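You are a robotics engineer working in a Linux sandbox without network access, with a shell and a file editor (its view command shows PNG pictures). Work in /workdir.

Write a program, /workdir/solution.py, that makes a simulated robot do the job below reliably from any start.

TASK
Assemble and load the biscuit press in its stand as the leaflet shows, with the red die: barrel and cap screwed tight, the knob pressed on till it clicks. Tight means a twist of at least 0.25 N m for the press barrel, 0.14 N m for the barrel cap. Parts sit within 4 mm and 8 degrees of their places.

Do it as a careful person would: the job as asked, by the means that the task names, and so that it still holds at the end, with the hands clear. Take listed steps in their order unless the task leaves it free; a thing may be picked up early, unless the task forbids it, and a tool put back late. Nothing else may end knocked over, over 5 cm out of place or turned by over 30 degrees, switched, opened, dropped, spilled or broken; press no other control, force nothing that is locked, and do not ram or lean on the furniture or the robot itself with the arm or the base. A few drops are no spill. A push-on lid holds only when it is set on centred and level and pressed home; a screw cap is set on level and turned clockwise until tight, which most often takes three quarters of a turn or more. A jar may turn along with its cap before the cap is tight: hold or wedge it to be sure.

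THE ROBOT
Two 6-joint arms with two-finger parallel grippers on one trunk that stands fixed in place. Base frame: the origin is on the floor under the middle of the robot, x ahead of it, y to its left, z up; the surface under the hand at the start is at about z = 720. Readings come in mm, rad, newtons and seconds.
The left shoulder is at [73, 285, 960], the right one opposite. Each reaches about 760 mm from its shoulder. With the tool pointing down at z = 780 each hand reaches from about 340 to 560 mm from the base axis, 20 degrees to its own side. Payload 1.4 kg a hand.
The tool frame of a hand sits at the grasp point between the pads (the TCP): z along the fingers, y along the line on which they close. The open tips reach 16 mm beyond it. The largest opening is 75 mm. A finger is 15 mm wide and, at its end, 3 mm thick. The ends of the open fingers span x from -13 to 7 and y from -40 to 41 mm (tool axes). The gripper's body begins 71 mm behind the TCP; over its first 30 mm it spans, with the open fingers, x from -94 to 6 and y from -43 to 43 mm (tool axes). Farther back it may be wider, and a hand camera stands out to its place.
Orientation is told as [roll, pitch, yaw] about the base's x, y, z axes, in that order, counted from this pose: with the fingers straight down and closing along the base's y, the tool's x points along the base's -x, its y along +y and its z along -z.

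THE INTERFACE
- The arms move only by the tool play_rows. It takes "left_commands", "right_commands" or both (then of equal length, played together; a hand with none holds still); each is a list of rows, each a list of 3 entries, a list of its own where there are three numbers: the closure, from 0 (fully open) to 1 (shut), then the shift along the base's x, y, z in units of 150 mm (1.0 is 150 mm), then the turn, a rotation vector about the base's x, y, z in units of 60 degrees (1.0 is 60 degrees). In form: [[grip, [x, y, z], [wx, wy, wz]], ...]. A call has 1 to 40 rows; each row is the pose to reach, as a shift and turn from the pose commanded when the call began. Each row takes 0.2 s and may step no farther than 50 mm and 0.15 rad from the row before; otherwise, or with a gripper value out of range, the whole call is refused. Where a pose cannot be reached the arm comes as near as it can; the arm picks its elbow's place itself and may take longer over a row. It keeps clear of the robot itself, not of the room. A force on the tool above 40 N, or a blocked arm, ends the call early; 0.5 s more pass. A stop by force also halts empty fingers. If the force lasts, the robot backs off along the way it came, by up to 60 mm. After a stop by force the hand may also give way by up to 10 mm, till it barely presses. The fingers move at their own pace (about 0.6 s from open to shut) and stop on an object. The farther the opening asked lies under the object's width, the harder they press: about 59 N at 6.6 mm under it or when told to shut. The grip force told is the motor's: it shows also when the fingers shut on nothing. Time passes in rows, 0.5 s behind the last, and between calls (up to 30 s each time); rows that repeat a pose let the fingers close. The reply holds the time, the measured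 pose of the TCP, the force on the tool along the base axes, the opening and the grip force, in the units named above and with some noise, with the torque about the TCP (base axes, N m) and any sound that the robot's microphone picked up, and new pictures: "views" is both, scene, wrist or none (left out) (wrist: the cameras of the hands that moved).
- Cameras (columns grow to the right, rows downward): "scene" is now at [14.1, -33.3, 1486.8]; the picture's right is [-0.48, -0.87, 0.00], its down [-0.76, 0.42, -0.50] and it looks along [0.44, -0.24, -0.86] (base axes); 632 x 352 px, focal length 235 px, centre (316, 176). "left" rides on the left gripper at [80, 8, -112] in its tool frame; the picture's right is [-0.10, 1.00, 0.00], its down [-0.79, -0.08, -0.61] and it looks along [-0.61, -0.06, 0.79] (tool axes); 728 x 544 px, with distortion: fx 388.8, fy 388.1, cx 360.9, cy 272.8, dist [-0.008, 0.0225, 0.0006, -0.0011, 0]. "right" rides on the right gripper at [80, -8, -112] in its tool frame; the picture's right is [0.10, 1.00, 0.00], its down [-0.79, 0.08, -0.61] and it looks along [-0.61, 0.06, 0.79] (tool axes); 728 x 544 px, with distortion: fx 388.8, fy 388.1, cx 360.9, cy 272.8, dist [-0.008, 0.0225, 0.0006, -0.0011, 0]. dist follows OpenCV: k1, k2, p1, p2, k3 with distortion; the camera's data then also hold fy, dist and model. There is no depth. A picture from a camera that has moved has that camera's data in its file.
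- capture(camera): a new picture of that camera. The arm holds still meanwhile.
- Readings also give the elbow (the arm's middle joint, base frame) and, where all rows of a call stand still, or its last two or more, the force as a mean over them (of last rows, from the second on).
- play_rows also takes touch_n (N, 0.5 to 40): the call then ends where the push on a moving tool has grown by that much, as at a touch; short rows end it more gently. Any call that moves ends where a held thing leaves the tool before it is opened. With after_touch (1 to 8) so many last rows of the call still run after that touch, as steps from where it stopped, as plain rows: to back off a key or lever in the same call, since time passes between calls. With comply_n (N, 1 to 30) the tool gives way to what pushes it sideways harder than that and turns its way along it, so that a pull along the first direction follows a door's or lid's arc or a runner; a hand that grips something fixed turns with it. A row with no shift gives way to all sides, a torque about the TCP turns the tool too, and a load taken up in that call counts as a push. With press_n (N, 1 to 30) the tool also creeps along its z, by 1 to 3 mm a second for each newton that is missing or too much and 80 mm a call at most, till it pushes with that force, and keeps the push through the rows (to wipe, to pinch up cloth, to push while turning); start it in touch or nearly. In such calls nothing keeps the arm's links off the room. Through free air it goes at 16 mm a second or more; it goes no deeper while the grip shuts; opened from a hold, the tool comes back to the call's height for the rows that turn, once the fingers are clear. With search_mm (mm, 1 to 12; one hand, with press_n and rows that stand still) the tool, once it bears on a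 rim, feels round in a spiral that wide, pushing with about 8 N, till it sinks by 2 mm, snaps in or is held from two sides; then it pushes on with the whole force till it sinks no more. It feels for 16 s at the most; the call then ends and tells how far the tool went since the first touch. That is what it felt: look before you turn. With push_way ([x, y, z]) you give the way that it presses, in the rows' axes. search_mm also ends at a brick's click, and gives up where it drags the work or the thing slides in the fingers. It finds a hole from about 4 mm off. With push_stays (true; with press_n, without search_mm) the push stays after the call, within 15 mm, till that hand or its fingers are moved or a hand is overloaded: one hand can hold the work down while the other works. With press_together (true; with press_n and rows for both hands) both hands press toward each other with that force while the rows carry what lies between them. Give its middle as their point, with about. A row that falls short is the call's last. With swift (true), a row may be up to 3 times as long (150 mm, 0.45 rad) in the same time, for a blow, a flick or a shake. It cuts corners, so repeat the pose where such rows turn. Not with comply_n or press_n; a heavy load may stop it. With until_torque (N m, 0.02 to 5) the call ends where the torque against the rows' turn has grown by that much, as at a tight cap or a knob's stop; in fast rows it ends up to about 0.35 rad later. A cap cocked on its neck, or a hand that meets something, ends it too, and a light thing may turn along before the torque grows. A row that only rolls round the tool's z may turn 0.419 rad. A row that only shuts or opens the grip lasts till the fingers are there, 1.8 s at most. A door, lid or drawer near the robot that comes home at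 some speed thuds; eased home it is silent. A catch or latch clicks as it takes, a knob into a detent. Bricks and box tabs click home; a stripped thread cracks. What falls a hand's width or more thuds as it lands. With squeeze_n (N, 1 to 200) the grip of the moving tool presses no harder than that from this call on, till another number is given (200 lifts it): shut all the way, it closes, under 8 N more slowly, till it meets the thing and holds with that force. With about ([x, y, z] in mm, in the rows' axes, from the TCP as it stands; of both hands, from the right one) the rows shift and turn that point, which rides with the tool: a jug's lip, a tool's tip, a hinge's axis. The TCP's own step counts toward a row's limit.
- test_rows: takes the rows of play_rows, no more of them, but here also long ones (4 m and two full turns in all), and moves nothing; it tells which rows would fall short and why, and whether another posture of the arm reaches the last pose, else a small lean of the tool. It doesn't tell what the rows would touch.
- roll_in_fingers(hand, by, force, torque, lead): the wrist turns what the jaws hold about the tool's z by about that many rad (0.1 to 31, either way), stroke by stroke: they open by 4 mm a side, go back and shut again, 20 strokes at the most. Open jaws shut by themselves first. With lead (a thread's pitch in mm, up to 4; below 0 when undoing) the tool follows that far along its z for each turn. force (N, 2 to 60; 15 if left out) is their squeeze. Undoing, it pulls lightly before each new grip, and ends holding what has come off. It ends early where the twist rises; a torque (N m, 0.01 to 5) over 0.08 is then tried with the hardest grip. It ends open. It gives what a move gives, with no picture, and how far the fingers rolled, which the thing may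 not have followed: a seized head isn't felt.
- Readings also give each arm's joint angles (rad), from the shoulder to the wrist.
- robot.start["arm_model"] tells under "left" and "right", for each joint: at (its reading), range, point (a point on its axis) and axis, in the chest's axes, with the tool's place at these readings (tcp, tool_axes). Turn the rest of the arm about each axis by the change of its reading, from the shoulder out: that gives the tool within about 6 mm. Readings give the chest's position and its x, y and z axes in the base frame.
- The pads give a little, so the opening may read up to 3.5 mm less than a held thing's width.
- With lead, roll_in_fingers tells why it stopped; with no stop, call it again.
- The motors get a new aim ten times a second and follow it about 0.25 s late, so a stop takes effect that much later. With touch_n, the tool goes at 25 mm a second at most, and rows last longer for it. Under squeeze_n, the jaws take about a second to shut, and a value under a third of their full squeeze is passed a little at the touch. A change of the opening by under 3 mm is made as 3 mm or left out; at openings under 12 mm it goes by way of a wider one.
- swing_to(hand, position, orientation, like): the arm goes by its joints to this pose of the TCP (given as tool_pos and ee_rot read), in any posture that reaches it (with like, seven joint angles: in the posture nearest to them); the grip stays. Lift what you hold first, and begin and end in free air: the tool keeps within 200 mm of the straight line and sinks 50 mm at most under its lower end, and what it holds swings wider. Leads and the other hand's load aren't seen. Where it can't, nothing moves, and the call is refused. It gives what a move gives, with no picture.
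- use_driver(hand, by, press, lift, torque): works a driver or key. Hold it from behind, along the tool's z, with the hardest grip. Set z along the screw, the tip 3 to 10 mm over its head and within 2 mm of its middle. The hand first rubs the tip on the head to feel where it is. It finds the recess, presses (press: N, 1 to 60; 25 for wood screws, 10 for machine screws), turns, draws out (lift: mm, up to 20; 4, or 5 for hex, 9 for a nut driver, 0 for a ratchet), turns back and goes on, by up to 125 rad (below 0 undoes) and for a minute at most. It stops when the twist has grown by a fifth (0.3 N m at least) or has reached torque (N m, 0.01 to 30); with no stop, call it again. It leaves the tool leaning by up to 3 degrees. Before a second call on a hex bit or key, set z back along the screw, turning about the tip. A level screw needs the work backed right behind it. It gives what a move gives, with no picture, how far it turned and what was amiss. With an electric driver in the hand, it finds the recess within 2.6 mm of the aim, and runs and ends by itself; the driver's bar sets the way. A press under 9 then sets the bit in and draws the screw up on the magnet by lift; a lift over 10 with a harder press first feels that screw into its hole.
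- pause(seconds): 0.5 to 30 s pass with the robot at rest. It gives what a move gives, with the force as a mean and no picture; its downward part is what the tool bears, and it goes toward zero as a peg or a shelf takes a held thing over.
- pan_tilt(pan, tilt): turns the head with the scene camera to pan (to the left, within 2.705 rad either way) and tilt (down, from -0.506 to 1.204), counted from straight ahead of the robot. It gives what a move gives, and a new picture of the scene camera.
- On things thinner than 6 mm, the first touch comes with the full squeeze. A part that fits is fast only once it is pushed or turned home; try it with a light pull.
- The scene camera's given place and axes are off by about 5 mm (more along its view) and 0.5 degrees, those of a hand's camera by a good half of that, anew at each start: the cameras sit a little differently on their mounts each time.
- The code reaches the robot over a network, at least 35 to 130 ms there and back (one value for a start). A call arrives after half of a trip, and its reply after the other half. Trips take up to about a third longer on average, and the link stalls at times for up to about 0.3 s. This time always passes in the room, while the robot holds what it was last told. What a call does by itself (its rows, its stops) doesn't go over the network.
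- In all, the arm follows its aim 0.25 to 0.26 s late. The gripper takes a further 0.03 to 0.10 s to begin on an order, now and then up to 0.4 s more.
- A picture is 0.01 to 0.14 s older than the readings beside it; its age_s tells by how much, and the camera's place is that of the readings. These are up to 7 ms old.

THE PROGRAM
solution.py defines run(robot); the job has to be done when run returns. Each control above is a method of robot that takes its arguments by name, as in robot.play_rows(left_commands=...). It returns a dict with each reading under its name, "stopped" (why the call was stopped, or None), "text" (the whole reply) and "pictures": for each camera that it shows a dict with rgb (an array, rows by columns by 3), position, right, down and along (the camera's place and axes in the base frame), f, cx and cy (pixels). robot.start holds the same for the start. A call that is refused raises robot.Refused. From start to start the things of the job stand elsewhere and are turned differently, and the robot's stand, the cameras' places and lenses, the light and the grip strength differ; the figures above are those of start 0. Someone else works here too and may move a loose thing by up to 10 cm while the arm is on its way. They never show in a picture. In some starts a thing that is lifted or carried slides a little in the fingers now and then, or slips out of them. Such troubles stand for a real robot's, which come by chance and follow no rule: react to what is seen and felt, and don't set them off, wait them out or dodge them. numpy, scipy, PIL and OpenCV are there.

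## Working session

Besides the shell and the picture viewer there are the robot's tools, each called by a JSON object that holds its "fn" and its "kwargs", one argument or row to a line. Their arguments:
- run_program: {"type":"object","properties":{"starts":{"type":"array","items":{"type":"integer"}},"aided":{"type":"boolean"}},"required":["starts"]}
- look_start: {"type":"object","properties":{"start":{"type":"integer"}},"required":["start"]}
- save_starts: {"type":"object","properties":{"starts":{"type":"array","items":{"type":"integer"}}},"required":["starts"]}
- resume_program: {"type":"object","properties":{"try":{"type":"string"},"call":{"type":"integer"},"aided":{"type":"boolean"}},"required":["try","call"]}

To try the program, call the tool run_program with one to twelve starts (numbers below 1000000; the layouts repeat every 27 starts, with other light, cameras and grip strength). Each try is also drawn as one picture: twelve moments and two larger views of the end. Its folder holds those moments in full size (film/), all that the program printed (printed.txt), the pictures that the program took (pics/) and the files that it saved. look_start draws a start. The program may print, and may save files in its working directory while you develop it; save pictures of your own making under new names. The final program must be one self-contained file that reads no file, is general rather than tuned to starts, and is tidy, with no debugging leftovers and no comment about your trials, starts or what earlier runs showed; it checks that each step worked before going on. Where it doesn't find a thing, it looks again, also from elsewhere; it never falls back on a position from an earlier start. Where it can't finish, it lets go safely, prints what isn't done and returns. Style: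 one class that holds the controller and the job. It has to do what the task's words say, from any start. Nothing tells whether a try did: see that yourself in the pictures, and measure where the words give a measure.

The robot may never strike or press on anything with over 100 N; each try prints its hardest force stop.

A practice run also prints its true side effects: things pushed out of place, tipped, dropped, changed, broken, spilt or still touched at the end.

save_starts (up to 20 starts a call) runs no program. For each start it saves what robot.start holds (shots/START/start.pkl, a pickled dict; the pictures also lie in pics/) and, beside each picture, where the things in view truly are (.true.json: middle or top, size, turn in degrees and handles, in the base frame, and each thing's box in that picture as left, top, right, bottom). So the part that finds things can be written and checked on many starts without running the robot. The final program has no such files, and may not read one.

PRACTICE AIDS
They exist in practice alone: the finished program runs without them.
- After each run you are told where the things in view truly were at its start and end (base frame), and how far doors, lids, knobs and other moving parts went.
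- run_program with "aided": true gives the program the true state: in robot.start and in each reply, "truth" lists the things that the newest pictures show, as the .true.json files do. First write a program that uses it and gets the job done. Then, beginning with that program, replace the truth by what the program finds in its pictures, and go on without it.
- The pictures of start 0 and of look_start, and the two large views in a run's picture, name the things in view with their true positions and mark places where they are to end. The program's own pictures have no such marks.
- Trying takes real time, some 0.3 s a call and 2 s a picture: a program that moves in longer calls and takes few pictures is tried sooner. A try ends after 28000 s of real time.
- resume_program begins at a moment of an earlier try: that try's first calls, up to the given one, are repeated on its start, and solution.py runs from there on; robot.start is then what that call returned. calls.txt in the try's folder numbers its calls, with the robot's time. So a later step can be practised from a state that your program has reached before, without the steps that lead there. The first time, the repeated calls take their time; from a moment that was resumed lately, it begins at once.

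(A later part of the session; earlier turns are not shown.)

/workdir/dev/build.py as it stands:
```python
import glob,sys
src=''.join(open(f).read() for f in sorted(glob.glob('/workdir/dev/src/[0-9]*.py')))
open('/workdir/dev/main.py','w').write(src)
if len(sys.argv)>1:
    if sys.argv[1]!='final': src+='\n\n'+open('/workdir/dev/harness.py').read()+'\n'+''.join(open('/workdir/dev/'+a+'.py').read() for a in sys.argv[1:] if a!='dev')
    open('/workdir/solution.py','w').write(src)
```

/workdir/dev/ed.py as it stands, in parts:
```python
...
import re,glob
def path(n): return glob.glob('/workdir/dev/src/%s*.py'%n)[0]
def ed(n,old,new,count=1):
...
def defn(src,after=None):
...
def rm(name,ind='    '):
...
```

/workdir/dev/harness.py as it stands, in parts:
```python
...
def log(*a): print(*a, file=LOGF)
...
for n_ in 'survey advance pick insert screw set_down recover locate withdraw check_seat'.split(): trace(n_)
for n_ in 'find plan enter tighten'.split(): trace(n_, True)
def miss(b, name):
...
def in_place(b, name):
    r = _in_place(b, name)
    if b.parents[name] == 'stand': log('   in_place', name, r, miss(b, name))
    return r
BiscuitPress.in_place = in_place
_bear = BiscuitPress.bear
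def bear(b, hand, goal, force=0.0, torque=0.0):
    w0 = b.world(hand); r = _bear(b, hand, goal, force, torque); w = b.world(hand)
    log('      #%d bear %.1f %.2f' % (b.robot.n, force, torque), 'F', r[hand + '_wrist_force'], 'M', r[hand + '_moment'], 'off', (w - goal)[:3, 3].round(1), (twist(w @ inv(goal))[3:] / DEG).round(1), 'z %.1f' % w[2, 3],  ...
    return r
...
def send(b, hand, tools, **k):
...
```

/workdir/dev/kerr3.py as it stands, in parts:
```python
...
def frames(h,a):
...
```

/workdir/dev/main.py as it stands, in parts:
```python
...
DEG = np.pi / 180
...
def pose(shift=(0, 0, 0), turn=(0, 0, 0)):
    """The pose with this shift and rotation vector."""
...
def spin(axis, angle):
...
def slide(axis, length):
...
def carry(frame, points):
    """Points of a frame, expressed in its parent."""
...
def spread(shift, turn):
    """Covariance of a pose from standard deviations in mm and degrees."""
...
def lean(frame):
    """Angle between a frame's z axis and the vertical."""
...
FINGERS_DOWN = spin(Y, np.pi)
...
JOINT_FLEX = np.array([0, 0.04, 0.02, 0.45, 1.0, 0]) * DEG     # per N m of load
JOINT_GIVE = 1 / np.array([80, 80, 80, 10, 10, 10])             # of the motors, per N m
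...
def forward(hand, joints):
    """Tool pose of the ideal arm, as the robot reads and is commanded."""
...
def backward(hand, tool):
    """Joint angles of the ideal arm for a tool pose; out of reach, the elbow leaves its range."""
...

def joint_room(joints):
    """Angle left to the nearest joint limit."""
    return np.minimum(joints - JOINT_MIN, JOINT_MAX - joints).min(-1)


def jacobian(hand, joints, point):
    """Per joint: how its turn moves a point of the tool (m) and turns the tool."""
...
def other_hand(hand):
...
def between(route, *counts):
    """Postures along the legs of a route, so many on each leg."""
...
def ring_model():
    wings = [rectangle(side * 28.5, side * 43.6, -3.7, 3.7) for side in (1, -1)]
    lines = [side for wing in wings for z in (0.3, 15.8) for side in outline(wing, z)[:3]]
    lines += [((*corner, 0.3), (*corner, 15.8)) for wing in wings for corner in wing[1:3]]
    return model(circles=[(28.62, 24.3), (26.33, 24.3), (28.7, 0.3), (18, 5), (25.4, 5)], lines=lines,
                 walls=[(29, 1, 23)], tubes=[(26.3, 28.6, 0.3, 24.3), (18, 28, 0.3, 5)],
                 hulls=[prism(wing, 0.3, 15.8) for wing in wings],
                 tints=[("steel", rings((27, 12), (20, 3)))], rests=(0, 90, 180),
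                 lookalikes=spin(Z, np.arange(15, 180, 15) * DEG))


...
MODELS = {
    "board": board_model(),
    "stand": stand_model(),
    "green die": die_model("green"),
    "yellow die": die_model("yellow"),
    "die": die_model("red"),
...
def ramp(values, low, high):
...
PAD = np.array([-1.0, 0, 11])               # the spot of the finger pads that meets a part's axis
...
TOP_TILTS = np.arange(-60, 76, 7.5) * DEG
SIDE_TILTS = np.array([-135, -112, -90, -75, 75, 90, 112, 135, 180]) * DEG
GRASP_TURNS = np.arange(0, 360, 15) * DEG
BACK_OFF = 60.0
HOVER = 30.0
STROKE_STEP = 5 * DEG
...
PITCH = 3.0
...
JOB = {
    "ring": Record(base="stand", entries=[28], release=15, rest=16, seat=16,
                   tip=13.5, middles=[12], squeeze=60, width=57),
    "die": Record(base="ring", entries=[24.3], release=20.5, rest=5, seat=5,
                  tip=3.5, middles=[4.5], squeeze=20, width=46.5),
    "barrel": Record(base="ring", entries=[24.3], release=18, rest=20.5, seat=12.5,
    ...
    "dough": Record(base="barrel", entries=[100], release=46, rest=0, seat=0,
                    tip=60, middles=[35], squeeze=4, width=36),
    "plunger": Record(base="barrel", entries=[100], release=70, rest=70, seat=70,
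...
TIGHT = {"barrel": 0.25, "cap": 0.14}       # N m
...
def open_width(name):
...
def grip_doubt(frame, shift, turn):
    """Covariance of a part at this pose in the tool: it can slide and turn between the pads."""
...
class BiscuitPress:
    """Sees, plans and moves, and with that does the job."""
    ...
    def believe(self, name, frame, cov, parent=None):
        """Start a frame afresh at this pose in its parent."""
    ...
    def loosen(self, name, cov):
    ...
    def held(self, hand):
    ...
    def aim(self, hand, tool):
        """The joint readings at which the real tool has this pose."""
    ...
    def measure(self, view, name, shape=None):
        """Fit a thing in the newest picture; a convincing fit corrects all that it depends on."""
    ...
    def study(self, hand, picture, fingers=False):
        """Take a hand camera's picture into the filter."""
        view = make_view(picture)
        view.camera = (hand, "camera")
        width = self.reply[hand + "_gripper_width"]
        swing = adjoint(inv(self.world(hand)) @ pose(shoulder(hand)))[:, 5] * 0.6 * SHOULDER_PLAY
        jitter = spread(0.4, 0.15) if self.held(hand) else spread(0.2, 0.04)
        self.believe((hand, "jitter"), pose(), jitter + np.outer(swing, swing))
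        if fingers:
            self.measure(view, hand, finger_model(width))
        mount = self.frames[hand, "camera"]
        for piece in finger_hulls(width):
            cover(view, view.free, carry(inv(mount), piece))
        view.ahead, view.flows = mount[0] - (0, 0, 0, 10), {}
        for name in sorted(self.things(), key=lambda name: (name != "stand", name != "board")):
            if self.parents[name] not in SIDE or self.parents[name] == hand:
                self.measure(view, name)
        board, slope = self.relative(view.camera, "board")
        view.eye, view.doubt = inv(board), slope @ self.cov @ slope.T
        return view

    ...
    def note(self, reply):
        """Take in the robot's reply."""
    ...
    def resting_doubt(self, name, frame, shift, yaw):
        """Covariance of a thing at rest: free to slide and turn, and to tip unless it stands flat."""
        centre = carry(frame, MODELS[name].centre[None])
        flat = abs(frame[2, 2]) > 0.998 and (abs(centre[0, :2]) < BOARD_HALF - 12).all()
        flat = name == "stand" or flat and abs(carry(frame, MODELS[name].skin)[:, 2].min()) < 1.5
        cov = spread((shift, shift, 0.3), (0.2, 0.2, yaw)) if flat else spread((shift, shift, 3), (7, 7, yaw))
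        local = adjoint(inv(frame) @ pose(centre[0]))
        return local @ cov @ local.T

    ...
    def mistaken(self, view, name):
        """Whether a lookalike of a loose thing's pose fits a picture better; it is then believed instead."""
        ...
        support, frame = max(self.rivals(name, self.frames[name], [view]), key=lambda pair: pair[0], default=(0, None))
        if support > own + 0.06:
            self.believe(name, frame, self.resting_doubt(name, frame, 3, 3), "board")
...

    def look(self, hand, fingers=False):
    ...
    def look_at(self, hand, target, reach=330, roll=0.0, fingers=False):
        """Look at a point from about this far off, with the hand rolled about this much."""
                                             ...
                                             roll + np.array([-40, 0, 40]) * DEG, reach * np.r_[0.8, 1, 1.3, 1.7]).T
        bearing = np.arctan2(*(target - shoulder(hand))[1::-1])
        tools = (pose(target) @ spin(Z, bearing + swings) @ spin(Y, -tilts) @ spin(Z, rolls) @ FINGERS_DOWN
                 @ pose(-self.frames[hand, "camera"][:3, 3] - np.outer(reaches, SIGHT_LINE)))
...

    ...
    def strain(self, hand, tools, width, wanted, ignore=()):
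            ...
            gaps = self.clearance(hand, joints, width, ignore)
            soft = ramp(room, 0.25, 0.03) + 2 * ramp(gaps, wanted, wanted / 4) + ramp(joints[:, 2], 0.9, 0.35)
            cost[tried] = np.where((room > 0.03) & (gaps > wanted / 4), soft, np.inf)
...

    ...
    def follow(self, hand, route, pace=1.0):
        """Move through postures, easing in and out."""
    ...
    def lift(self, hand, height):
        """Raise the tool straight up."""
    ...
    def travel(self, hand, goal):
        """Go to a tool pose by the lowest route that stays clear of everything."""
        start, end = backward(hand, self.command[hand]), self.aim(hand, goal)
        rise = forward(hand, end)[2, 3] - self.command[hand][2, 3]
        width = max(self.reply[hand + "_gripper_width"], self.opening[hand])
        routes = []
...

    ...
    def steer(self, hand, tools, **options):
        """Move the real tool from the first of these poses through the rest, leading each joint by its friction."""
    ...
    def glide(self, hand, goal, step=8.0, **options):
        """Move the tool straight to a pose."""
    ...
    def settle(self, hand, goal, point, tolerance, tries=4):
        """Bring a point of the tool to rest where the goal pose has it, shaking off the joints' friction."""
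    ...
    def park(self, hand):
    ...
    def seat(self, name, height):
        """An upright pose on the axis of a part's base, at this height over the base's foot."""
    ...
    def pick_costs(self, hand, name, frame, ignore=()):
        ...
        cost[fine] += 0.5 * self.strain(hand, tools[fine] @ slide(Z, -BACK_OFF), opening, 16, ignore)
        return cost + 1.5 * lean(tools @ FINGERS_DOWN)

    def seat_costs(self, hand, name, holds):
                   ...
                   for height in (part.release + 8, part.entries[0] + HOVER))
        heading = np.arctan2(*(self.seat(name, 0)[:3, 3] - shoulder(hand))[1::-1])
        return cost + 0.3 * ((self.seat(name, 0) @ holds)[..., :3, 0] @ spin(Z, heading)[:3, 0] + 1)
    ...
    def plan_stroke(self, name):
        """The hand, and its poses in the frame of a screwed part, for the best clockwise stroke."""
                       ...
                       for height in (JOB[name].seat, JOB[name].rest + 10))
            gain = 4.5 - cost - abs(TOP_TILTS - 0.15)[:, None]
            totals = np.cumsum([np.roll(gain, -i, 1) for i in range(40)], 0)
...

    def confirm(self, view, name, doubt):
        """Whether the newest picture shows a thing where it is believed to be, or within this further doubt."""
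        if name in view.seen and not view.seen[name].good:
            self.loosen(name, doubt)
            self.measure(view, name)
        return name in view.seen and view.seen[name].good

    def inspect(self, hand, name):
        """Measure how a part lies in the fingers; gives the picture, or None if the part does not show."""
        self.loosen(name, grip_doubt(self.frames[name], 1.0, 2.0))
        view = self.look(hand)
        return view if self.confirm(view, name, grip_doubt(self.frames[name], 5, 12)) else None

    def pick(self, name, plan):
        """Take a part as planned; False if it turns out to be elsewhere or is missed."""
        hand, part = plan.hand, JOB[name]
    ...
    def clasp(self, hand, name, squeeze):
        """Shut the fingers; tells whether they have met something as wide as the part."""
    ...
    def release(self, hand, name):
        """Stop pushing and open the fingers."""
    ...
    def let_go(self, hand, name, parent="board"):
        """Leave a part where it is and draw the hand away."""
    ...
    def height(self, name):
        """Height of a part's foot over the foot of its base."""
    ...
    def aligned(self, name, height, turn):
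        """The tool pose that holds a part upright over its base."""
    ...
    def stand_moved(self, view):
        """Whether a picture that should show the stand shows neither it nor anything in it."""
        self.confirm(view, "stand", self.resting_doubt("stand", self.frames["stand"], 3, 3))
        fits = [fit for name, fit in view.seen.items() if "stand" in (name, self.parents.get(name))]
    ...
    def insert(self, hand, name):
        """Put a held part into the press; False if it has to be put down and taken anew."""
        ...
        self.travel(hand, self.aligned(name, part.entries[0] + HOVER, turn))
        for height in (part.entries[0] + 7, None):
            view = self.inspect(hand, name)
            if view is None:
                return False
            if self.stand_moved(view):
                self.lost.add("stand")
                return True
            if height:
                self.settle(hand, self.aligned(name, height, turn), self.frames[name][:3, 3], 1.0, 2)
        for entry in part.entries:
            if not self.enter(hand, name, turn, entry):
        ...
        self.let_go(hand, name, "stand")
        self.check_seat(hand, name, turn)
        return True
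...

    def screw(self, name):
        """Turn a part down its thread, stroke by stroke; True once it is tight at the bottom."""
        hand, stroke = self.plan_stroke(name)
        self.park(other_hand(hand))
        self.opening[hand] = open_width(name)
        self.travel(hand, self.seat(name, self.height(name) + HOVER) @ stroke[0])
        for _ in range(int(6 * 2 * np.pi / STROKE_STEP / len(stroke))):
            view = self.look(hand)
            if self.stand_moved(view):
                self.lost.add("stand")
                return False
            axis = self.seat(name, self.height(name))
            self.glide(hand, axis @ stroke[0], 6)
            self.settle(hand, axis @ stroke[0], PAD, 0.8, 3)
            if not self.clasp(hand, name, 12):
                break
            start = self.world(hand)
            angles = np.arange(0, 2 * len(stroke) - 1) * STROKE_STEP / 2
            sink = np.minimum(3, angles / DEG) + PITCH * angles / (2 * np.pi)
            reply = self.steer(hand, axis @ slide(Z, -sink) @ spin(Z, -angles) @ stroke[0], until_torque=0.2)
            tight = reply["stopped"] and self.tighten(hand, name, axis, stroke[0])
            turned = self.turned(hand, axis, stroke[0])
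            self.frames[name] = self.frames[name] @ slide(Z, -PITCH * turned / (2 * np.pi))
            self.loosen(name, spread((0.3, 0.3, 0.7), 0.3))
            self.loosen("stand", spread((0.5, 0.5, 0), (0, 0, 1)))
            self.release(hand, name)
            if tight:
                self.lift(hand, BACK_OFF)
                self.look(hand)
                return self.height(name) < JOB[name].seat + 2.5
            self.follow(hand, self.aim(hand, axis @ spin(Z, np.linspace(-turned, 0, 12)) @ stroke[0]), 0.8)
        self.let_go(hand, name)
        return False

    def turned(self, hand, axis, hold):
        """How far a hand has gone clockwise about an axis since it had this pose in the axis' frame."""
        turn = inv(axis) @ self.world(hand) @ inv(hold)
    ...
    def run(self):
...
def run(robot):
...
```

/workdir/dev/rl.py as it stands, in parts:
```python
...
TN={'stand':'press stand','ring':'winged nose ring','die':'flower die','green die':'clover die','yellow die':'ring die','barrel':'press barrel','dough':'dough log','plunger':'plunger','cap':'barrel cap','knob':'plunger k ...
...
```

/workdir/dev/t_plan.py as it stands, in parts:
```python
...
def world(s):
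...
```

```bash
cd /workdir/dev; export OMP_NUM_THREADS=1 OPENBLAS_NUM_THREADS=1; cat > /tmp/e.py <<'E'
import sys;sys.path.insert(0,'/workdir/dev')
from ed import *
defn('''
def stretch(joints):
    """From 0 to 1 as the elbow straightens; near full reach the readings are far less true."""
    return np.clip((0.95 - joints[..., 2]) / 0.6, 0, 1)
''',after='joint_room')
ed(6,"+ ramp(joints[:, 2], 0.9, 0.35)","+ 14 * stretch(joints)")
ed(4,'''        jitter = spread(0.4, 0.15) if self.held(hand) else spread(0.2, 0.04)
''','''        jitter = spread(0.4, 0.15) if self.held(hand) else spread(0.2, 0.04)
        jitter += spread(10, 1.2) * stretch(self.joints[hand]) ** 4
''')
ed(6,'''        """Go to a tool pose by the lowest route that stays clear of everything."""
''','''        """Go to a tool pose by the lowest route that stays clear of everything."""
        self.frames[hand, "jitter"] = pose()
''')
ed(2,"(25.4, 5)], lines=lines,","(25.4, 5)], lines=2 * lines,")
ed(5,"own + 0.06","own + 0.05",2)
ed(5,"cov = spread((shift, shift, 0.3), (0.2, 0.2, yaw)) if flat","cov = spread((shift, shift, 0.2), (0.15, 0.15, yaw)) if flat")
defn('''
    def bear(self, hand, goal=None, force=0.0, torque=0.0):
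        """Push straight down (N) and twist clockwise (N m) at the pads, at a pose or wherever they are."""
        joints = self.joints[hand] if goal is None else self.aim(hand, goal)
        torques = jacobian(hand, joints, carry(forward(hand, joints), PAD[None])[0]) @ np.r_[-force * Z, -torque * Z]
        give = JOINT_GIVE if goal is None else JOINT_GIVE + JOINT_FLEX
        route = [backward(hand, self.command[hand]), joints + self.droop[hand] + torques * give]
        return self.send(hand, forward(hand, between(route, 4)[[1, 2, 3, 4, 4, 4]]))
''')
ed(7,'''        return cost + 1.5 * lean(tools @ FINGERS_DOWN)
''','''        overhang = norm((carry(tools, PAD[None]) - carry(frame, MODELS[name].centre[None]))[..., 0, :2], axis=-1)
        return cost + 1.5 * lean(tools @ FINGERS_DOWN) + overhang / JOB[name].squeeze
''')
ed(4,"squeeze=4, width=36","squeeze=3, width=36")
defn('''
def shows(view, name):
    """Whether a picture has confirmed a thing."""
    return name in view.seen and view.seen[name].good
''',after='in_view')
defn('''
    def confirm(self, view, name, doubt):
        """Whether the newest picture shows a thing where it is believed to be, or within this further doubt."""
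        if name in view.seen and not shows(view, name):
            self.loosen(name, doubt)
            if not self.measure(view, name) or not shows(view, name):
                self.loosen(name, -doubt)
        return shows(view, name)
''')
defn('''
    def inspect(self, hand, name):
        """Take a picture and measure how a part lies in the fingers."""
        self.loosen(name, grip_doubt(self.frames[name], 1.0, 2.0))
        view = self.look(hand)
        self.confirm(view, name, grip_doubt(self.frames[name], 5, 12))
        return view
''')
ed(8,'''self.confirm(view, "stand", self.resting_doubt("stand", self.frames["stand"], 3, 3))''','''self.confirm(view, "stand", spread((3, 3, 0), (0, 0, 3)))''')
ed(8,'''        for height in (part.entries[0] + 7, None):
            view = self.inspect(hand, name)
            if view is None:
                return False
            if self.stand_moved(view):
                self.lost.add("stand")
                return True
            if height:
                self.settle(hand, self.aligned(name, height, turn), self.frames[name][:3, 3], 1.0, 2)
''','''        above = self.inspect(hand, name)
        if self.stand_moved(above):
            self.lost.add("stand")
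            return True
        self.settle(hand, self.aligned(name, part.entries[0] + 7, turn), self.frames[name][:3, 3], 1.0, 2)
        if not shows(self.inspect(hand, name), name) and not shows(above, name):
            self.lift(hand, HOVER)
            return False
''')
ed(8,"self.check_seat(hand, name, turn)","self.check_seat(hand, name, part.rest, turn)")
defn('''
    def check_seat(self, hand, name, height, turn=0.0):
        """Look for a part that has been let go in the press; it counts as lost unless it shows there.
        The dough may drop out of sight: it must not show where it was let go."""
        self.loosen("stand", spread((0.5, 0.5, 0), (0, 0, 0.5)))
        if name == "dough" and shows(self.look(hand), name):
            return
        for roll in (None, 0.6, -0.6):
            expected = inv(self.world("stand")) @ self.seat(name, height) @ spin(Z, turn)
            self.believe(name, expected, spread((0.6, 0.6, 1.5), (0.5, 0.5, 1)), "stand")
            if name == "dough":
                return
            view = self.look(hand) if roll is None else self.look_at(hand, self.world(name)[:3, 3], 260, roll)
            if view and self.confirm(view, name, spread((1.5, 1.5, 6), 6)):
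                return
        self.lost.add(name)
''')
defn('''
    def screw(self, name):
        """Turn a part down its thread, stroke by stroke; True once it is tight at the bottom."""
        part, (hand, stroke) = JOB[name], self.plan_stroke(name)
        # The motors measure a twist well only while the wrist is not bent sideways.
        straight = stroke[abs(self.aim(hand, self.seat(name, part.seat) @ stroke[:-3])[:, 4]).argmin()]
        self.park(other_hand(hand))
        self.opening[hand] = open_width(name)
        self.travel(hand, self.seat(name, self.height(name) + HOVER) @ stroke[0])
        snug = False
        for _ in range(int(8 * 2 * np.pi / STROKE_STEP / len(stroke))):
            if self.stand_moved(self.look(hand)):
                self.lost.add("stand")
                return False
            axis, hold = self.seat(name, self.height(name)), straight if snug else stroke[0]
            self.glide(hand, axis @ hold, 6)
            self.settle(hand, axis @ hold, PAD, 0.8, 3)
            if not self.clasp(hand, name, 60 if snug else 9):
                break
            stopped = self.tighten(hand, name) if snug else self.wind(hand, axis, stroke)
            turned = bearing(inv(axis) @ self.world(hand) @ inv(hold))
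            self.frames[name] = self.frames[name] @ slide(Z, -PITCH * turned / (2 * np.pi))
            self.loosen(name, spread((0.1, 0.1, 0.5), 0.1))
            self.loosen("stand", spread((0.5, 0.5, 0), (0, 0, 1)))
            self.release(hand, name)
            if snug and stopped:
                self.lift(hand, BACK_OFF)
                self.check_seat(hand, name, self.height(name))
                return self.in_place(name) and self.height(name) < (part.rest + part.seat) / 2
            snug = not snug and (stopped or self.height(name) < part.seat + 0.5)
            back = bearing(inv(axis) @ self.world(hand) @ inv(stroke[0])) - snug * bearing(straight @ inv(stroke[0]))
            turns = spin(Z, np.linspace(-back, 0, 12))
            self.follow(hand, self.aim(hand, axis @ turns @ (straight if snug else stroke[0])), 0.8)
        self.let_go(hand, name)
        return False
''')
rm('turned')
defn('''
def bearing(frame):
    """How far a frame is turned clockwise about the z axis, from -1 rad on."""
    return (np.arctan2(frame[0, 1], frame[0, 0]) + 1) % (2 * np.pi) - 1
''',after='lean')
ed(5,"bearing = np.arctan2","heading = np.arctan2");ed(5,"spin(Z, bearing + swings)","spin(Z, heading + swings)")
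defn('''
    def wind(self, hand, axis, stroke):
        """Take a lightly gripped part through one stroke; True if it resists on the way."""
        angles = np.arange(2 * len(stroke) - 1) * STROKE_STEP / 2
        sink = np.minimum(3, angles / DEG) + PITCH * angles / (2 * np.pi)
        tools = axis @ slide(Z, -sink) @ spin(Z, -angles) @ stroke[0]
        return bool(self.steer(hand, tools, until_torque=0.2)["stopped"])
''',after='screw')
defn('''
    def tighten(self, hand, name):
        """Twist a part with a set torque while pressing the stand down; True once it yields no more."""
        start, turned = self.world(hand), 0.0
        for _ in range(10):
            reply = self.bear(hand, None, 12.0, TIGHT[name] + 0.25)
            before, turned = turned, bearing(self.world(hand) @ inv(start))
            if turned - before < 0.4 * DEG and reply[hand + "_moment"][2] > TIGHT[name] + 0.15:
                return True
            if turned > 15 * DEG:
                break
        return False
''')
E
python /tmp/e.py && python - <<'E'
import re
p='/workdir/dev/harness.py';s=open(p).read()
s=s.replace("def bear(b, hand, goal, force=0.0, torque=0.0):\n    w0 = b.world(hand); r = _bear(b, hand, goal, force, torque); w = b.world(hand)","def bear(b, hand, goal=None, force=0.0, torque=0.0):\n    w0 = b.world(hand); r = _bear(b, hand, goal, force, torque); w = b.world(hand); goal = w0 if goal is None else goal")
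s=s.replace("r.get('heard') or '')","r.get('heard') or '', tru(r, *b.watch))")
s=s.replace("_bear = BiscuitPress.bear","""TN = {'stand': 'press stand', 'ring': 'winged nose ring', 'die': 'flower die', 'barrel': 'press barrel', 'dough': 'dough log', 'plunger': 'plunger', 'cap': 'barrel cap', 'knob': 'plunger knob'}
def tru(r, *names):
    T = {x['name']: x for x in r.get('truth', [])}
    return ' '.join('%s[%.0f %.0f %.0f y%.0f t%.0f]' % (n[:2], *T[TN[n]]['centre'], T[TN[n]]['yaw'], T[TN[n]]['tilt']) for n in names if TN[n] in T)
BiscuitPress.watch = ('stand',)
_advance = BiscuitPress.advance
def advance(b, name):
    BiscuitPress.watch = ('stand', name) + ('plunger',) * (name == 'knob'); return _advance(b, name)
BiscuitPress.advance = advance
_bear = BiscuitPress.bear""")
s=s.replace("log('   in_place', name, r, miss(b, name))","log('   in_place', name, r, miss(b, name), tru(b.reply, *b.watch))")
s=s.replace("'find plan enter tighten'","'find plan enter tighten wind'")
open(p,'w').write(s)
E
python build.py && python t_plan.py 'range(27)'
```

```text
0 6s ri: r8/2.1 | di: r15/1.9 | ba: r112/8.1>L l45/3.2 [r8:195] | do: r15/1.6 | pl: r8/1.2 | ca: r60/4.1 [r8:195] | kn: r15/1.2
1 6s ri: l8/2.1 | di: l8/1.6 | ba: l75/7.9>U r8/1.4 [l8:195] | do: l15/1.6 | pl: r8/0.9 | ca: r-52/4.3 [r8:195] | kn: r8/0.9
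2 2s ri: l23/3.1 | di: l15/2.3 | ba: l75/3.5 [l30:145] | do: l30/2.4 | pl: r60/3.7 | ca: l53/4.1 [l38:140] | kn: l53/4.5
3 2s ri: r8/2.1 | di: l23/2.3 | ba: r-60/3.9 [r8:195] | do: r8/1.4 | pl: r8/0.9 | ca: r8/1.7 [r8:195] | kn: r15/1.2
4 2s ri: l8/2.1 | di: l45/3.1 | ba: l68/3.3 [l8:195] | do: r15/1.6 | pl: r-30/2.4 | ca: r8/1.7 [r8:195] | kn: r15/1.2
5 2s ri: r38/3.5 | di: l15/1.9 | ba: r53/3.8 [l15:195] | do: r23/2.0 | pl: r23/1.6 | ca: l23/2.5 [r23:165] | kn: r23/1.6
6 2s ri: r38/3.6 | di: r38/3.0 | ba: r53/3.3 [r45:95] | do: r45/3.2 | pl: r45/2.9 | ca: r45/3.7 [r75:125] | kn: r45/2.9
7 2s ri: l30/3.2 | di: l30/2.7 | ba: l53/3.9 [l68:130] | do: r53/3.7 | pl: r53/3.3 | ca: r53/4.1 [l75:130] | kn: l45/2.9
8 2s ri: l8/2.1 | di: r15/1.8 | ba: l-60/4.1 [l8:195] | do: l23/2.0 | pl: r8/1.2 | ca: r8/1.7 [l8:195] | kn: r15/1.2
9 7s ri: l8/2.1 | di: l8/1.6 | ba: l90/7.0>L l60/3.3 [l8:195] | do: r8/1.3 | pl: r8/0.9 | ca: r0/1.7 [r8:195] | kn: r0/0.9
10 5s ri: l8/2.1 | di: l8/1.6 | ba: r-45/3.6 [l8:195] | do: r75/15.0 | pl: r8/0.9 | ca: l30/2.9 [r8:195] | kn: r8/0.9
11 2s ri: l15/2.4 | di: r8/1.6 | ba: l75/3.5 [r8:195] | do: r23/2.2 | pl: r15/1.2 | ca: r15/2.1 [r8:195] | kn: r15/1.2
12 2s ri: r0/2.3 | di: r8/1.6 | ba: r-60/4.0 [r8:195] | do: r8/1.3 | pl: r8/0.9 | ca: r30/2.4 [r8:195] | kn: r8/0.9
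13 6s ri: l8/2.1 | di: l8/1.6 | ba: r-60/5.6 [l8:195] | do: r8/1.3 | pl: r8/0.9 | ca: l23/2.5 [r7:195] | kn: r8/0.9
14 2s ri: l38/3.6 | di: l8/1.6 | ba: l75/3.8 [l8:195] | do: l45/3.2 | pl: r45/2.9 | ca: r45/3.7 [l8:195] | kn: l23/1.6
15 4s ri: l8/2.1 | di: l-15/2.5 | ba: l60/3.3 [l7:195] | do: l15/1.6 | pl: r-37/4.0s4 | ca: l38/3.3 [l8:195] | kn: l30/2.0
16 2s ri: r23/2.8 | di: r23/2.3 | ba: r68/4.9 [r38:150] | do: r30/2.4 | pl: r30/2.1 | ca: r38/2.9 [r45:140] | kn: r30/2.0
17 5s ri: l8/2.3 | di: l8/1.9 | ba: l-60/3.9 [l15:195] | do: l-52/22.3 | pl: r45/2.9 | ca: l23/2.5 [l23:165] | kn: r45/2.9
18 6s ri: l30/3.2 | di: l30/2.7 | ba: l90/6.9>L l53/3.3 [r8:195] | do: r23/2.0 | pl: r23/1.9 | ca: r23/2.5 [r15:195] | kn: r23/1.6
19 2s ri: l8/2.1 | di: l8/1.6 | ba: l-45/4.4 [l8:195] | do: l23/2.4 | pl: r75/4.1 | ca: r38/3.3 [l8:195] | kn: r45/2.9
20 6s ri: r23/2.8 | di: r38/3.3 | ba: l75/5.8 [r38:150] | do: r30/2.4 | pl: r30/2.1 | ca: r30/2.9 [r45:140] | kn: r30/2.0
21 2s ri: l23/2.8 | di: l23/2.3 | ba: r75/3.5 [l38:135] | do: l38/2.8 | pl: r45/2.9 | ca: l30/2.9 [l53:135] | kn: r45/2.9
22 7s ri: l15/2.4 | di: l15/1.9 | ba: r75/6.1 [l15:195] | do: l23/2.2 | pl: r38/2.5 | ca: l45/3.4 [l30:160] | kn: NONE
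23 2s ri: r-30/4.3 | di: l30/2.7 | ba: r-37/3.9 [r8:195] | do: r15/1.6 | pl: r-7/1.9 | ca: r15/2.1 [r8:195] | kn: r15/1.2
24 2s ri: l23/2.8 | di: r8/1.6 | ba: l38/3.2 [r8:195] | do: r23/2.0 | pl: r15/1.4 | ca: r15/2.1 [r15:195] | kn: r23/1.6
25 2s ri: r15/2.4 | di: r45/3.6 | ba: r75/5.0 [r23:145] | do: r30/2.4 | pl: r23/2.0 | ca: r30/2.9 [r38:150] | kn: r30/2.0
26 2s ri: r15/2.5 | di: r30/2.7 | ba: l68/3.3 [r30:150] | do: r30/2.4 | pl: r30/2.1 | ca: r23/2.8 [r38:145] | kn: r30/2.0
```

```bash
cd /workdir/dev; export OMP_NUM_THREADS=1 OPENBLAS_NUM_THREADS=1; python - <<'E'
import sys;sys.path.insert(0,'/workdir/dev')
from ed import *
ed(7,"gain = 4.5 - cost - abs(TOP_TILTS - 0.15)[:, None]","gain = 4.5 - cost - 2.5 * abs(TOP_TILTS - 0.15)[:, None]")
ed(4,"[-135, -112, -90, -75, 75, 90, 112, 135, 180]","[-135, -112, -90, -75, -60, -45, 45, 60, 75, 90, 112, 135, 180]")
E
cat > x_lim.py <<'E'
def body(b):
    b.run()
    r = b.note(b.robot.pan_tilt(pan=0, tilt=1.05)); log('FINAL', tru(r, *TN))
    name = 'cap'; hand, stroke = b.plan_stroke(name); BiscuitPress.watch = ('stand', 'barrel', 'cap')
    hold = stroke[abs(b.aim(hand, b.seat(name, 88) @ stroke[:-3])[:, 4]).argmin()]
    b.opening[hand] = 75; b.travel(hand, b.seat(name, b.height(name) + 50) @ hold); b.look(hand)
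    axis = b.seat(name, b.height(name)); b.glide(hand, axis @ hold, 6); b.settle(hand, axis @ hold, PAD, 0.8, 3); b.clasp(hand, name, 60)
    for force, torques in ((0, np.arange(0.1, 1.0, 0.1)), (20, np.arange(0.4, 2.1, 0.2))):
        start = b.world(hand)
        for t in np.repeat(torques, 2):
            b.bear(hand, None, force, t)
            if bearing(b.world(hand) @ inv(start)) > (10 if force == 0 else 25) * DEG: break
    b.release(hand, name); b.lift(hand, 80); b.park(hand)
    b.travel('right', pose((330, -150, 960)) @ FINGERS_DOWN)
    b.travel('left', pose((330, 20, 1000)) @ spin(Z, -1.2) @ spin(Y, -1.3) @ FINGERS_DOWN); b.look('left')
    b.travel('right', pose((380, -150, 960)) @ spin(Z, -1.3) @ FINGERS_DOWN); b.look('left')
E
python build.py x_lim && python t_plan.py '(6,7,10,17,22)'
```

```text
6 2s ri: r38/3.6 | di: r38/3.0 | ba: r53/3.3 [r45:95] | do: r45/3.2 | pl: r45/2.9 | ca: r45/3.7 [r53:95] | kn: r45/2.9
7 2s ri: l30/3.2 | di: l30/2.7 | ba: l53/3.9 [l45:110] | do: r53/3.7 | pl: r53/3.3 | ca: r53/4.1 [l45:100] | kn: l45/2.9
10 10s ri: l8/2.1 | di: l8/1.6 | ba: r-45/3.6 [l8:195] | do: r-90/12.9>L r-45/6.9>U r8/1.5 | pl: r8/0.9 | ca: l30/2.9 [r8:195] | kn: r8/0.9
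17 6s ri: l8/2.3 | di: l8/1.9 | ba: l-60/3.9 [l15:195] | do: l-45/17.2>U l23/2.0 | pl: r45/2.9 | ca: l23/2.5 [l23:165] | kn: r45/2.9
22 8s ri: l15/2.4 | di: l15/1.9 | ba: r75/6.1 [l15:195] | do: l23/2.2 | pl: r38/2.5 | ca: l45/3.4 [l23:155] | kn: NONE
```

{"fn": "run_program", "kwargs": {
  "starts": [3,26,6,10],
  "aided": true
}}

```text
start 3: the program ran to its end; ended at 901 s after 357 calls; force stops 0; side effects: none; picture: runs/017_start3/film.png
truly, at the start (base frame, mm): press stand middle [419.0, -108.0, 744.0], turned -92.0 degrees; winged nose ring middle [374.0, 34.0, 742.0], turned -125.0 degrees; flower die middle [345.0, 208.0, 734.0], turned 113.0 degrees; dough log middle [429.0, -336.0, 765.0], turned -103.0 degrees; plunger middle [348.0, -222.0, 763.0], turned -124.0 degrees; press barrel middle [532.0, -6.0, 757.0], turned 60.0 degrees; barrel cap middle [525.0, -241.0, 739.0], turned 9.0 degrees; plunger knob middle [551.0, -126.0, 744.0], turned -156.0 degrees; clover die middle [452.0, 156.0, 734.0], turned -92.0 degrees; ring die middle [531.0, 129.0, 734.0], turned -92.0 degrees; white prep board middle [439.0, -109.0, 725.0], turned -92.0 degrees; pasta roller crank middle [753.0, -345.0, 928.0], turned to -0.0 degrees (shut 0.0, open 360.0); cooking apple middle [371.0, -624.0, 666.0], turned -8.0 degrees; biscuit press leaflet middle [766.0, -27.0, 1005.0], turned -88.0 degrees
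truly, at the end (base frame, mm): press stand middle [419.0, -108.0, 744.0], turned -93.0 degrees; winged nose ring middle [420.0, -108.0, 758.0], turned -93.0 degrees; dough log middle [420.0, -108.0, 794.0], turned -53.0 degrees; plunger middle [348.0, -222.0, 763.0], turned -124.0 degrees; press barrel middle [420.0, -108.0, 809.0], turned 31.0 degrees; barrel cap middle [525.0, -241.0, 739.0], turned 9.0 degrees; plunger knob middle [551.0, -126.0, 744.0], turned -156.0 degrees; white prep board middle [439.0, -109.0, 725.0], turned -92.0 degrees; clover die middle [452.0, 156.0, 734.0], turned -92.0 degrees; biscuit press leaflet middle [766.0, -27.0, 1005.0], turned -88.0 degrees; pasta roller crank middle [753.0, -345.0, 928.0], turned to -0.0 degrees (shut 0.0, open 360.0)
truly, parts that move: pasta roller crank turns from 0 (shut) to 360 (open) degrees: -0 at the start, -0 to -0 on the way, -0 at the end
Not fitted: dough, plunger, cap, knob (it failed at every attempt).

start 26: the program ran to its end; ended at 1096 s after 508 calls; force stops 0; side effects: none; picture: runs/017_start26/film.png
truly, at the start (base frame, mm): press stand middle [542.0, -115.0, 744.0], turned 155.0 degrees; winged nose ring middle [303.0, -105.0, 742.0], turned -73.0 degrees; flower die middle [446.0, 132.0, 734.0], turned -13.0 degrees; dough log middle [381.0, -417.0, 765.0], turned 73.0 degrees; plunger middle [457.0, -289.0, 763.0], turned 178.0 degrees; press barrel middle [359.0, 272.0, 757.0], turned 124.0 degrees; barrel cap middle [300.0, -358.0, 739.0], turned -19.0 degrees; plunger knob middle [377.0, -190.0, 744.0], turned -3.0 degrees; white prep board middle [428.0, -62.0, 725.0], turned -90.0 degrees; clover die middle [434.0, 203.0, 734.0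], turned -90.0 degrees; ring die middle [514.0, 178.0, 734.0], turned -90.0 degrees; cooking apple middle [371.0, -574.0, 666.0], turned -8.0 degrees
truly, at the end (base frame, mm): press stand middle [543.0, -116.0, 744.0], turned 152.0 degrees; winged nose ring middle [544.0, -116.0, 758.0], turned -28.0 degrees; dough log middle [545.0, -116.0, 794.0], turned 172.0 degrees; plunger middle [458.0, -289.0, 763.0], turned 178.0 degrees; press barrel middle [544.0, -116.0, 809.0], turned -119.0 degrees; barrel cap middle [300.0, -358.0, 739.0], turned -19.0 degrees; plunger knob middle [377.0, -190.0, 744.0], turned -3.0 degrees; white prep board middle [429.0, -62.0, 725.0], turned -90.0 degrees; clover die middle [438.0, 207.0, 734.0], turned -90.0 degrees; pasta roller crank middle [753.0, -295.0, 928.0], turned to -0.0 degrees (shut 0.0, open 360.0)
truly, parts that move: pasta roller crank turns from 0 (shut) to 360 (open) degrees: -0 at the start, -0 to -0 on the way, -0 at the end; pasta roller front roll turns from 0 (shut) to 360 (open) degrees: 0 at the start, 0 to 0 on the way, 0 at the end; pasta roller back roll turns from 0 (shut) to 360 (open) degrees: -0 at the start, -0 to -0 on the way, -0 at the end; cooking apple basket slides from 0 (shut) to 250 (open) mm: 0 at the start, 0 to 0 on the way, 0 at the end
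Not fitted: dough, plunger, cap, knob (the dough was not found).

start 6: the program ran to its end; ended at 5435 s after 2967 calls; force stops 0; side effects: press dough broken; picture: runs/017_start6/film.png
truly, at the start (base frame, mm): press stand middle [637.0, -131.0, 744.0], turned -167.0 degrees; winged nose ring middle [434.0, -101.0, 742.0], turned -38.0 degrees; flower die middle [374.0, 193.0, 734.0], turned 148.0 degrees; dough log middle [636.0, -259.0, 765.0], turned 38.0 degrees; plunger middle [525.0, -258.0, 763.0], turned 72.0 degrees; press barrel middle [487.0, 2.0, 757.0], turned -27.0 degrees; barrel cap middle [393.0, 76.0, 739.0], turned 103.0 degrees; plunger knob middle [402.0, -249.0, 744.0], turned -171.0 degrees; white prep board middle [512.0, 51.0, 725.0], turned -92.0 degrees; clover die middle [527.0, 316.0, 734.0], turned -92.0 degrees; ring die middle [606.0, 288.0, 734.0], turned -92.0 degrees; sugared doughnut middle [528.0, -519.0, 888.0]
truly, at the end (base frame, mm): press stand middle [634.0, -130.0, 744.0], turned -174.0 degrees; winged nose ring middle [633.0, -130.0, 758.0], turned 5.0 degrees; plunger middle [633.0, -130.0, 845.0], turned 58.0 degrees; press barrel middle [633.0, -130.0, 809.0], turned 88.0 degrees; barrel cap middle [633.0, -130.0, 857.0], turned -107.0 degrees; plunger knob middle [417.0, -59.0, 744.0], turned -58.0 degrees; white prep board middle [510.0, 53.0, 725.0], turned -92.0 degrees; sugared doughnut middle [528.0, -519.0, 888.0]
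truly, parts that move: pasta roller crank turns from 0 (shut) to 360 (open) degrees: -0 at the start, -0 to -0 on the way, -0 at the end; cooking apple basket slides from 0 (shut) to 250 (open) mm: 0 at the start, 0 to 0 on the way, 0 at the end; pasta roller front roll turns from 0 (shut) to 360 (open) degrees: 0 at the start, 0 to 0 on the way, 0 at the end
Not fitted: knob (stopped in row 6 (right hand): the arm was blocked; the commanded pose is now the measured one).

start 10: the program ran to its end; ended at 538 s after 227 calls; force stops 0; side effects: none; picture: runs/017_start10/film.png
truly, at the start (base frame, mm): press stand middle [370.0, -17.0, 744.0], turned -30.0 degrees; winged nose ring middle [386.0, 209.0, 742.0], turned 98.0 degrees; flower die middle [342.0, 314.0, 734.0], turned 95.0 degrees; dough log middle [643.0, -239.0, 740.0], turned 93.0 degrees; plunger middle [404.0, -213.0, 763.0], turned -173.0 degrees; press barrel middle [611.0, -135.0, 754.0], turned 20.0 degrees; barrel cap middle [548.0, 13.0, 739.0], turned -55.0 degrees; plunger knob middle [482.0, -151.0, 744.0], turned 45.0 degrees; clover die middle [460.0, 265.0, 734.0], turned -90.0 degrees; sugared doughnut middle [478.0, -569.0, 888.0]; ring die middle [540.0, 240.0, 734.0], turned -90.0 degrees; white prep board middle [455.0, 0.0, 725.0], turned -90.0 degrees; sugared doughnut middle [480.0, -688.0, 888.0]; doughnut tray middle [525.0, -630.0, 878.0], turned -90.0 degrees; sugared doughnut middle [570.0, -571.0, 888.0]; cooking apple middle [421.0, -524.0, 666.0], turned -8.0 degrees
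truly, at the end (base frame, mm): press stand middle [370.0, -17.0, 744.0], turned -30.0 degrees; winged nose ring middle [370.0, -17.0, 758.0], turned -30.0 degrees; flower die middle [371.0, -16.0, 754.0], turned 68.0 degrees; plunger middle [404.0, -213.0, 763.0], turned -173.0 degrees; press barrel middle [648.0, -232.0, 747.0], turned 111.0 degrees; barrel cap middle [548.0, 13.0, 739.0], turned -55.0 degrees; plunger knob middle [482.0, -151.0, 744.0], turned 45.0 degrees; white prep board middle [455.0, 0.0, 725.0], turned -90.0 degrees; clover die middle [460.0, 265.0, 734.0], turned -90.0 degrees; pasta roller crank middle [803.0, -245.0, 928.0], turned to -0.0 degrees (shut 0.0, open 360.0); sugared doughnut middle [478.0, -569.0, 888.0]
truly, parts that move: pasta roller crank turns from 0 (shut) to 360 (open) degrees: -0 at the start, -0 to -0 on the way, -0 at the end; pasta roller front roll turns from 0 (shut) to 360 (open) degrees: 0 at the start, 0 to 0 on the way, 0 at the end
Not fitted: barrel, dough, plunger, cap, knob (the barrel was not found).
```

```bash
cd /workdir; wc -l dev/src/*.py; cat dev/lg.sh
```

```text
  215 dev/src/1_geometry.py
  170 dev/src/2_models.py
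  248 dev/src/3_vision.py
  223 dev/src/4_filter.py
  173 dev/src/5_finding.py
  159 dev/src/6_motion.py
  111 dev/src/7_planning.py
  326 dev/src/8_job.py
    3 dev/src/9_run.py
 1628 total
#!/bin/bash
# lg.sh run start [from-pattern] [to-pattern]
f=$(ls -d /workdir/runs/$(printf %03d $1)_start$2/out.txt | tail -1)
awk -v a="${3:-advance ring}" -v b="${4:-^end }" '$0~a{f=1} f&&$0~b{exit} f' $f | grep -v '^  File\|^    [a-z].*[(=]\|^ *[~^]' | grep -v "${X:-touch_n.*| $\|settle}" | sed -E 's/ (green|yellow|board):[0-9.]+\/[0-9]+//g; s/; the commanded pose is now the measured one//; s/stopped in row/STOP row/' | cut -c1-${W:-260}
```

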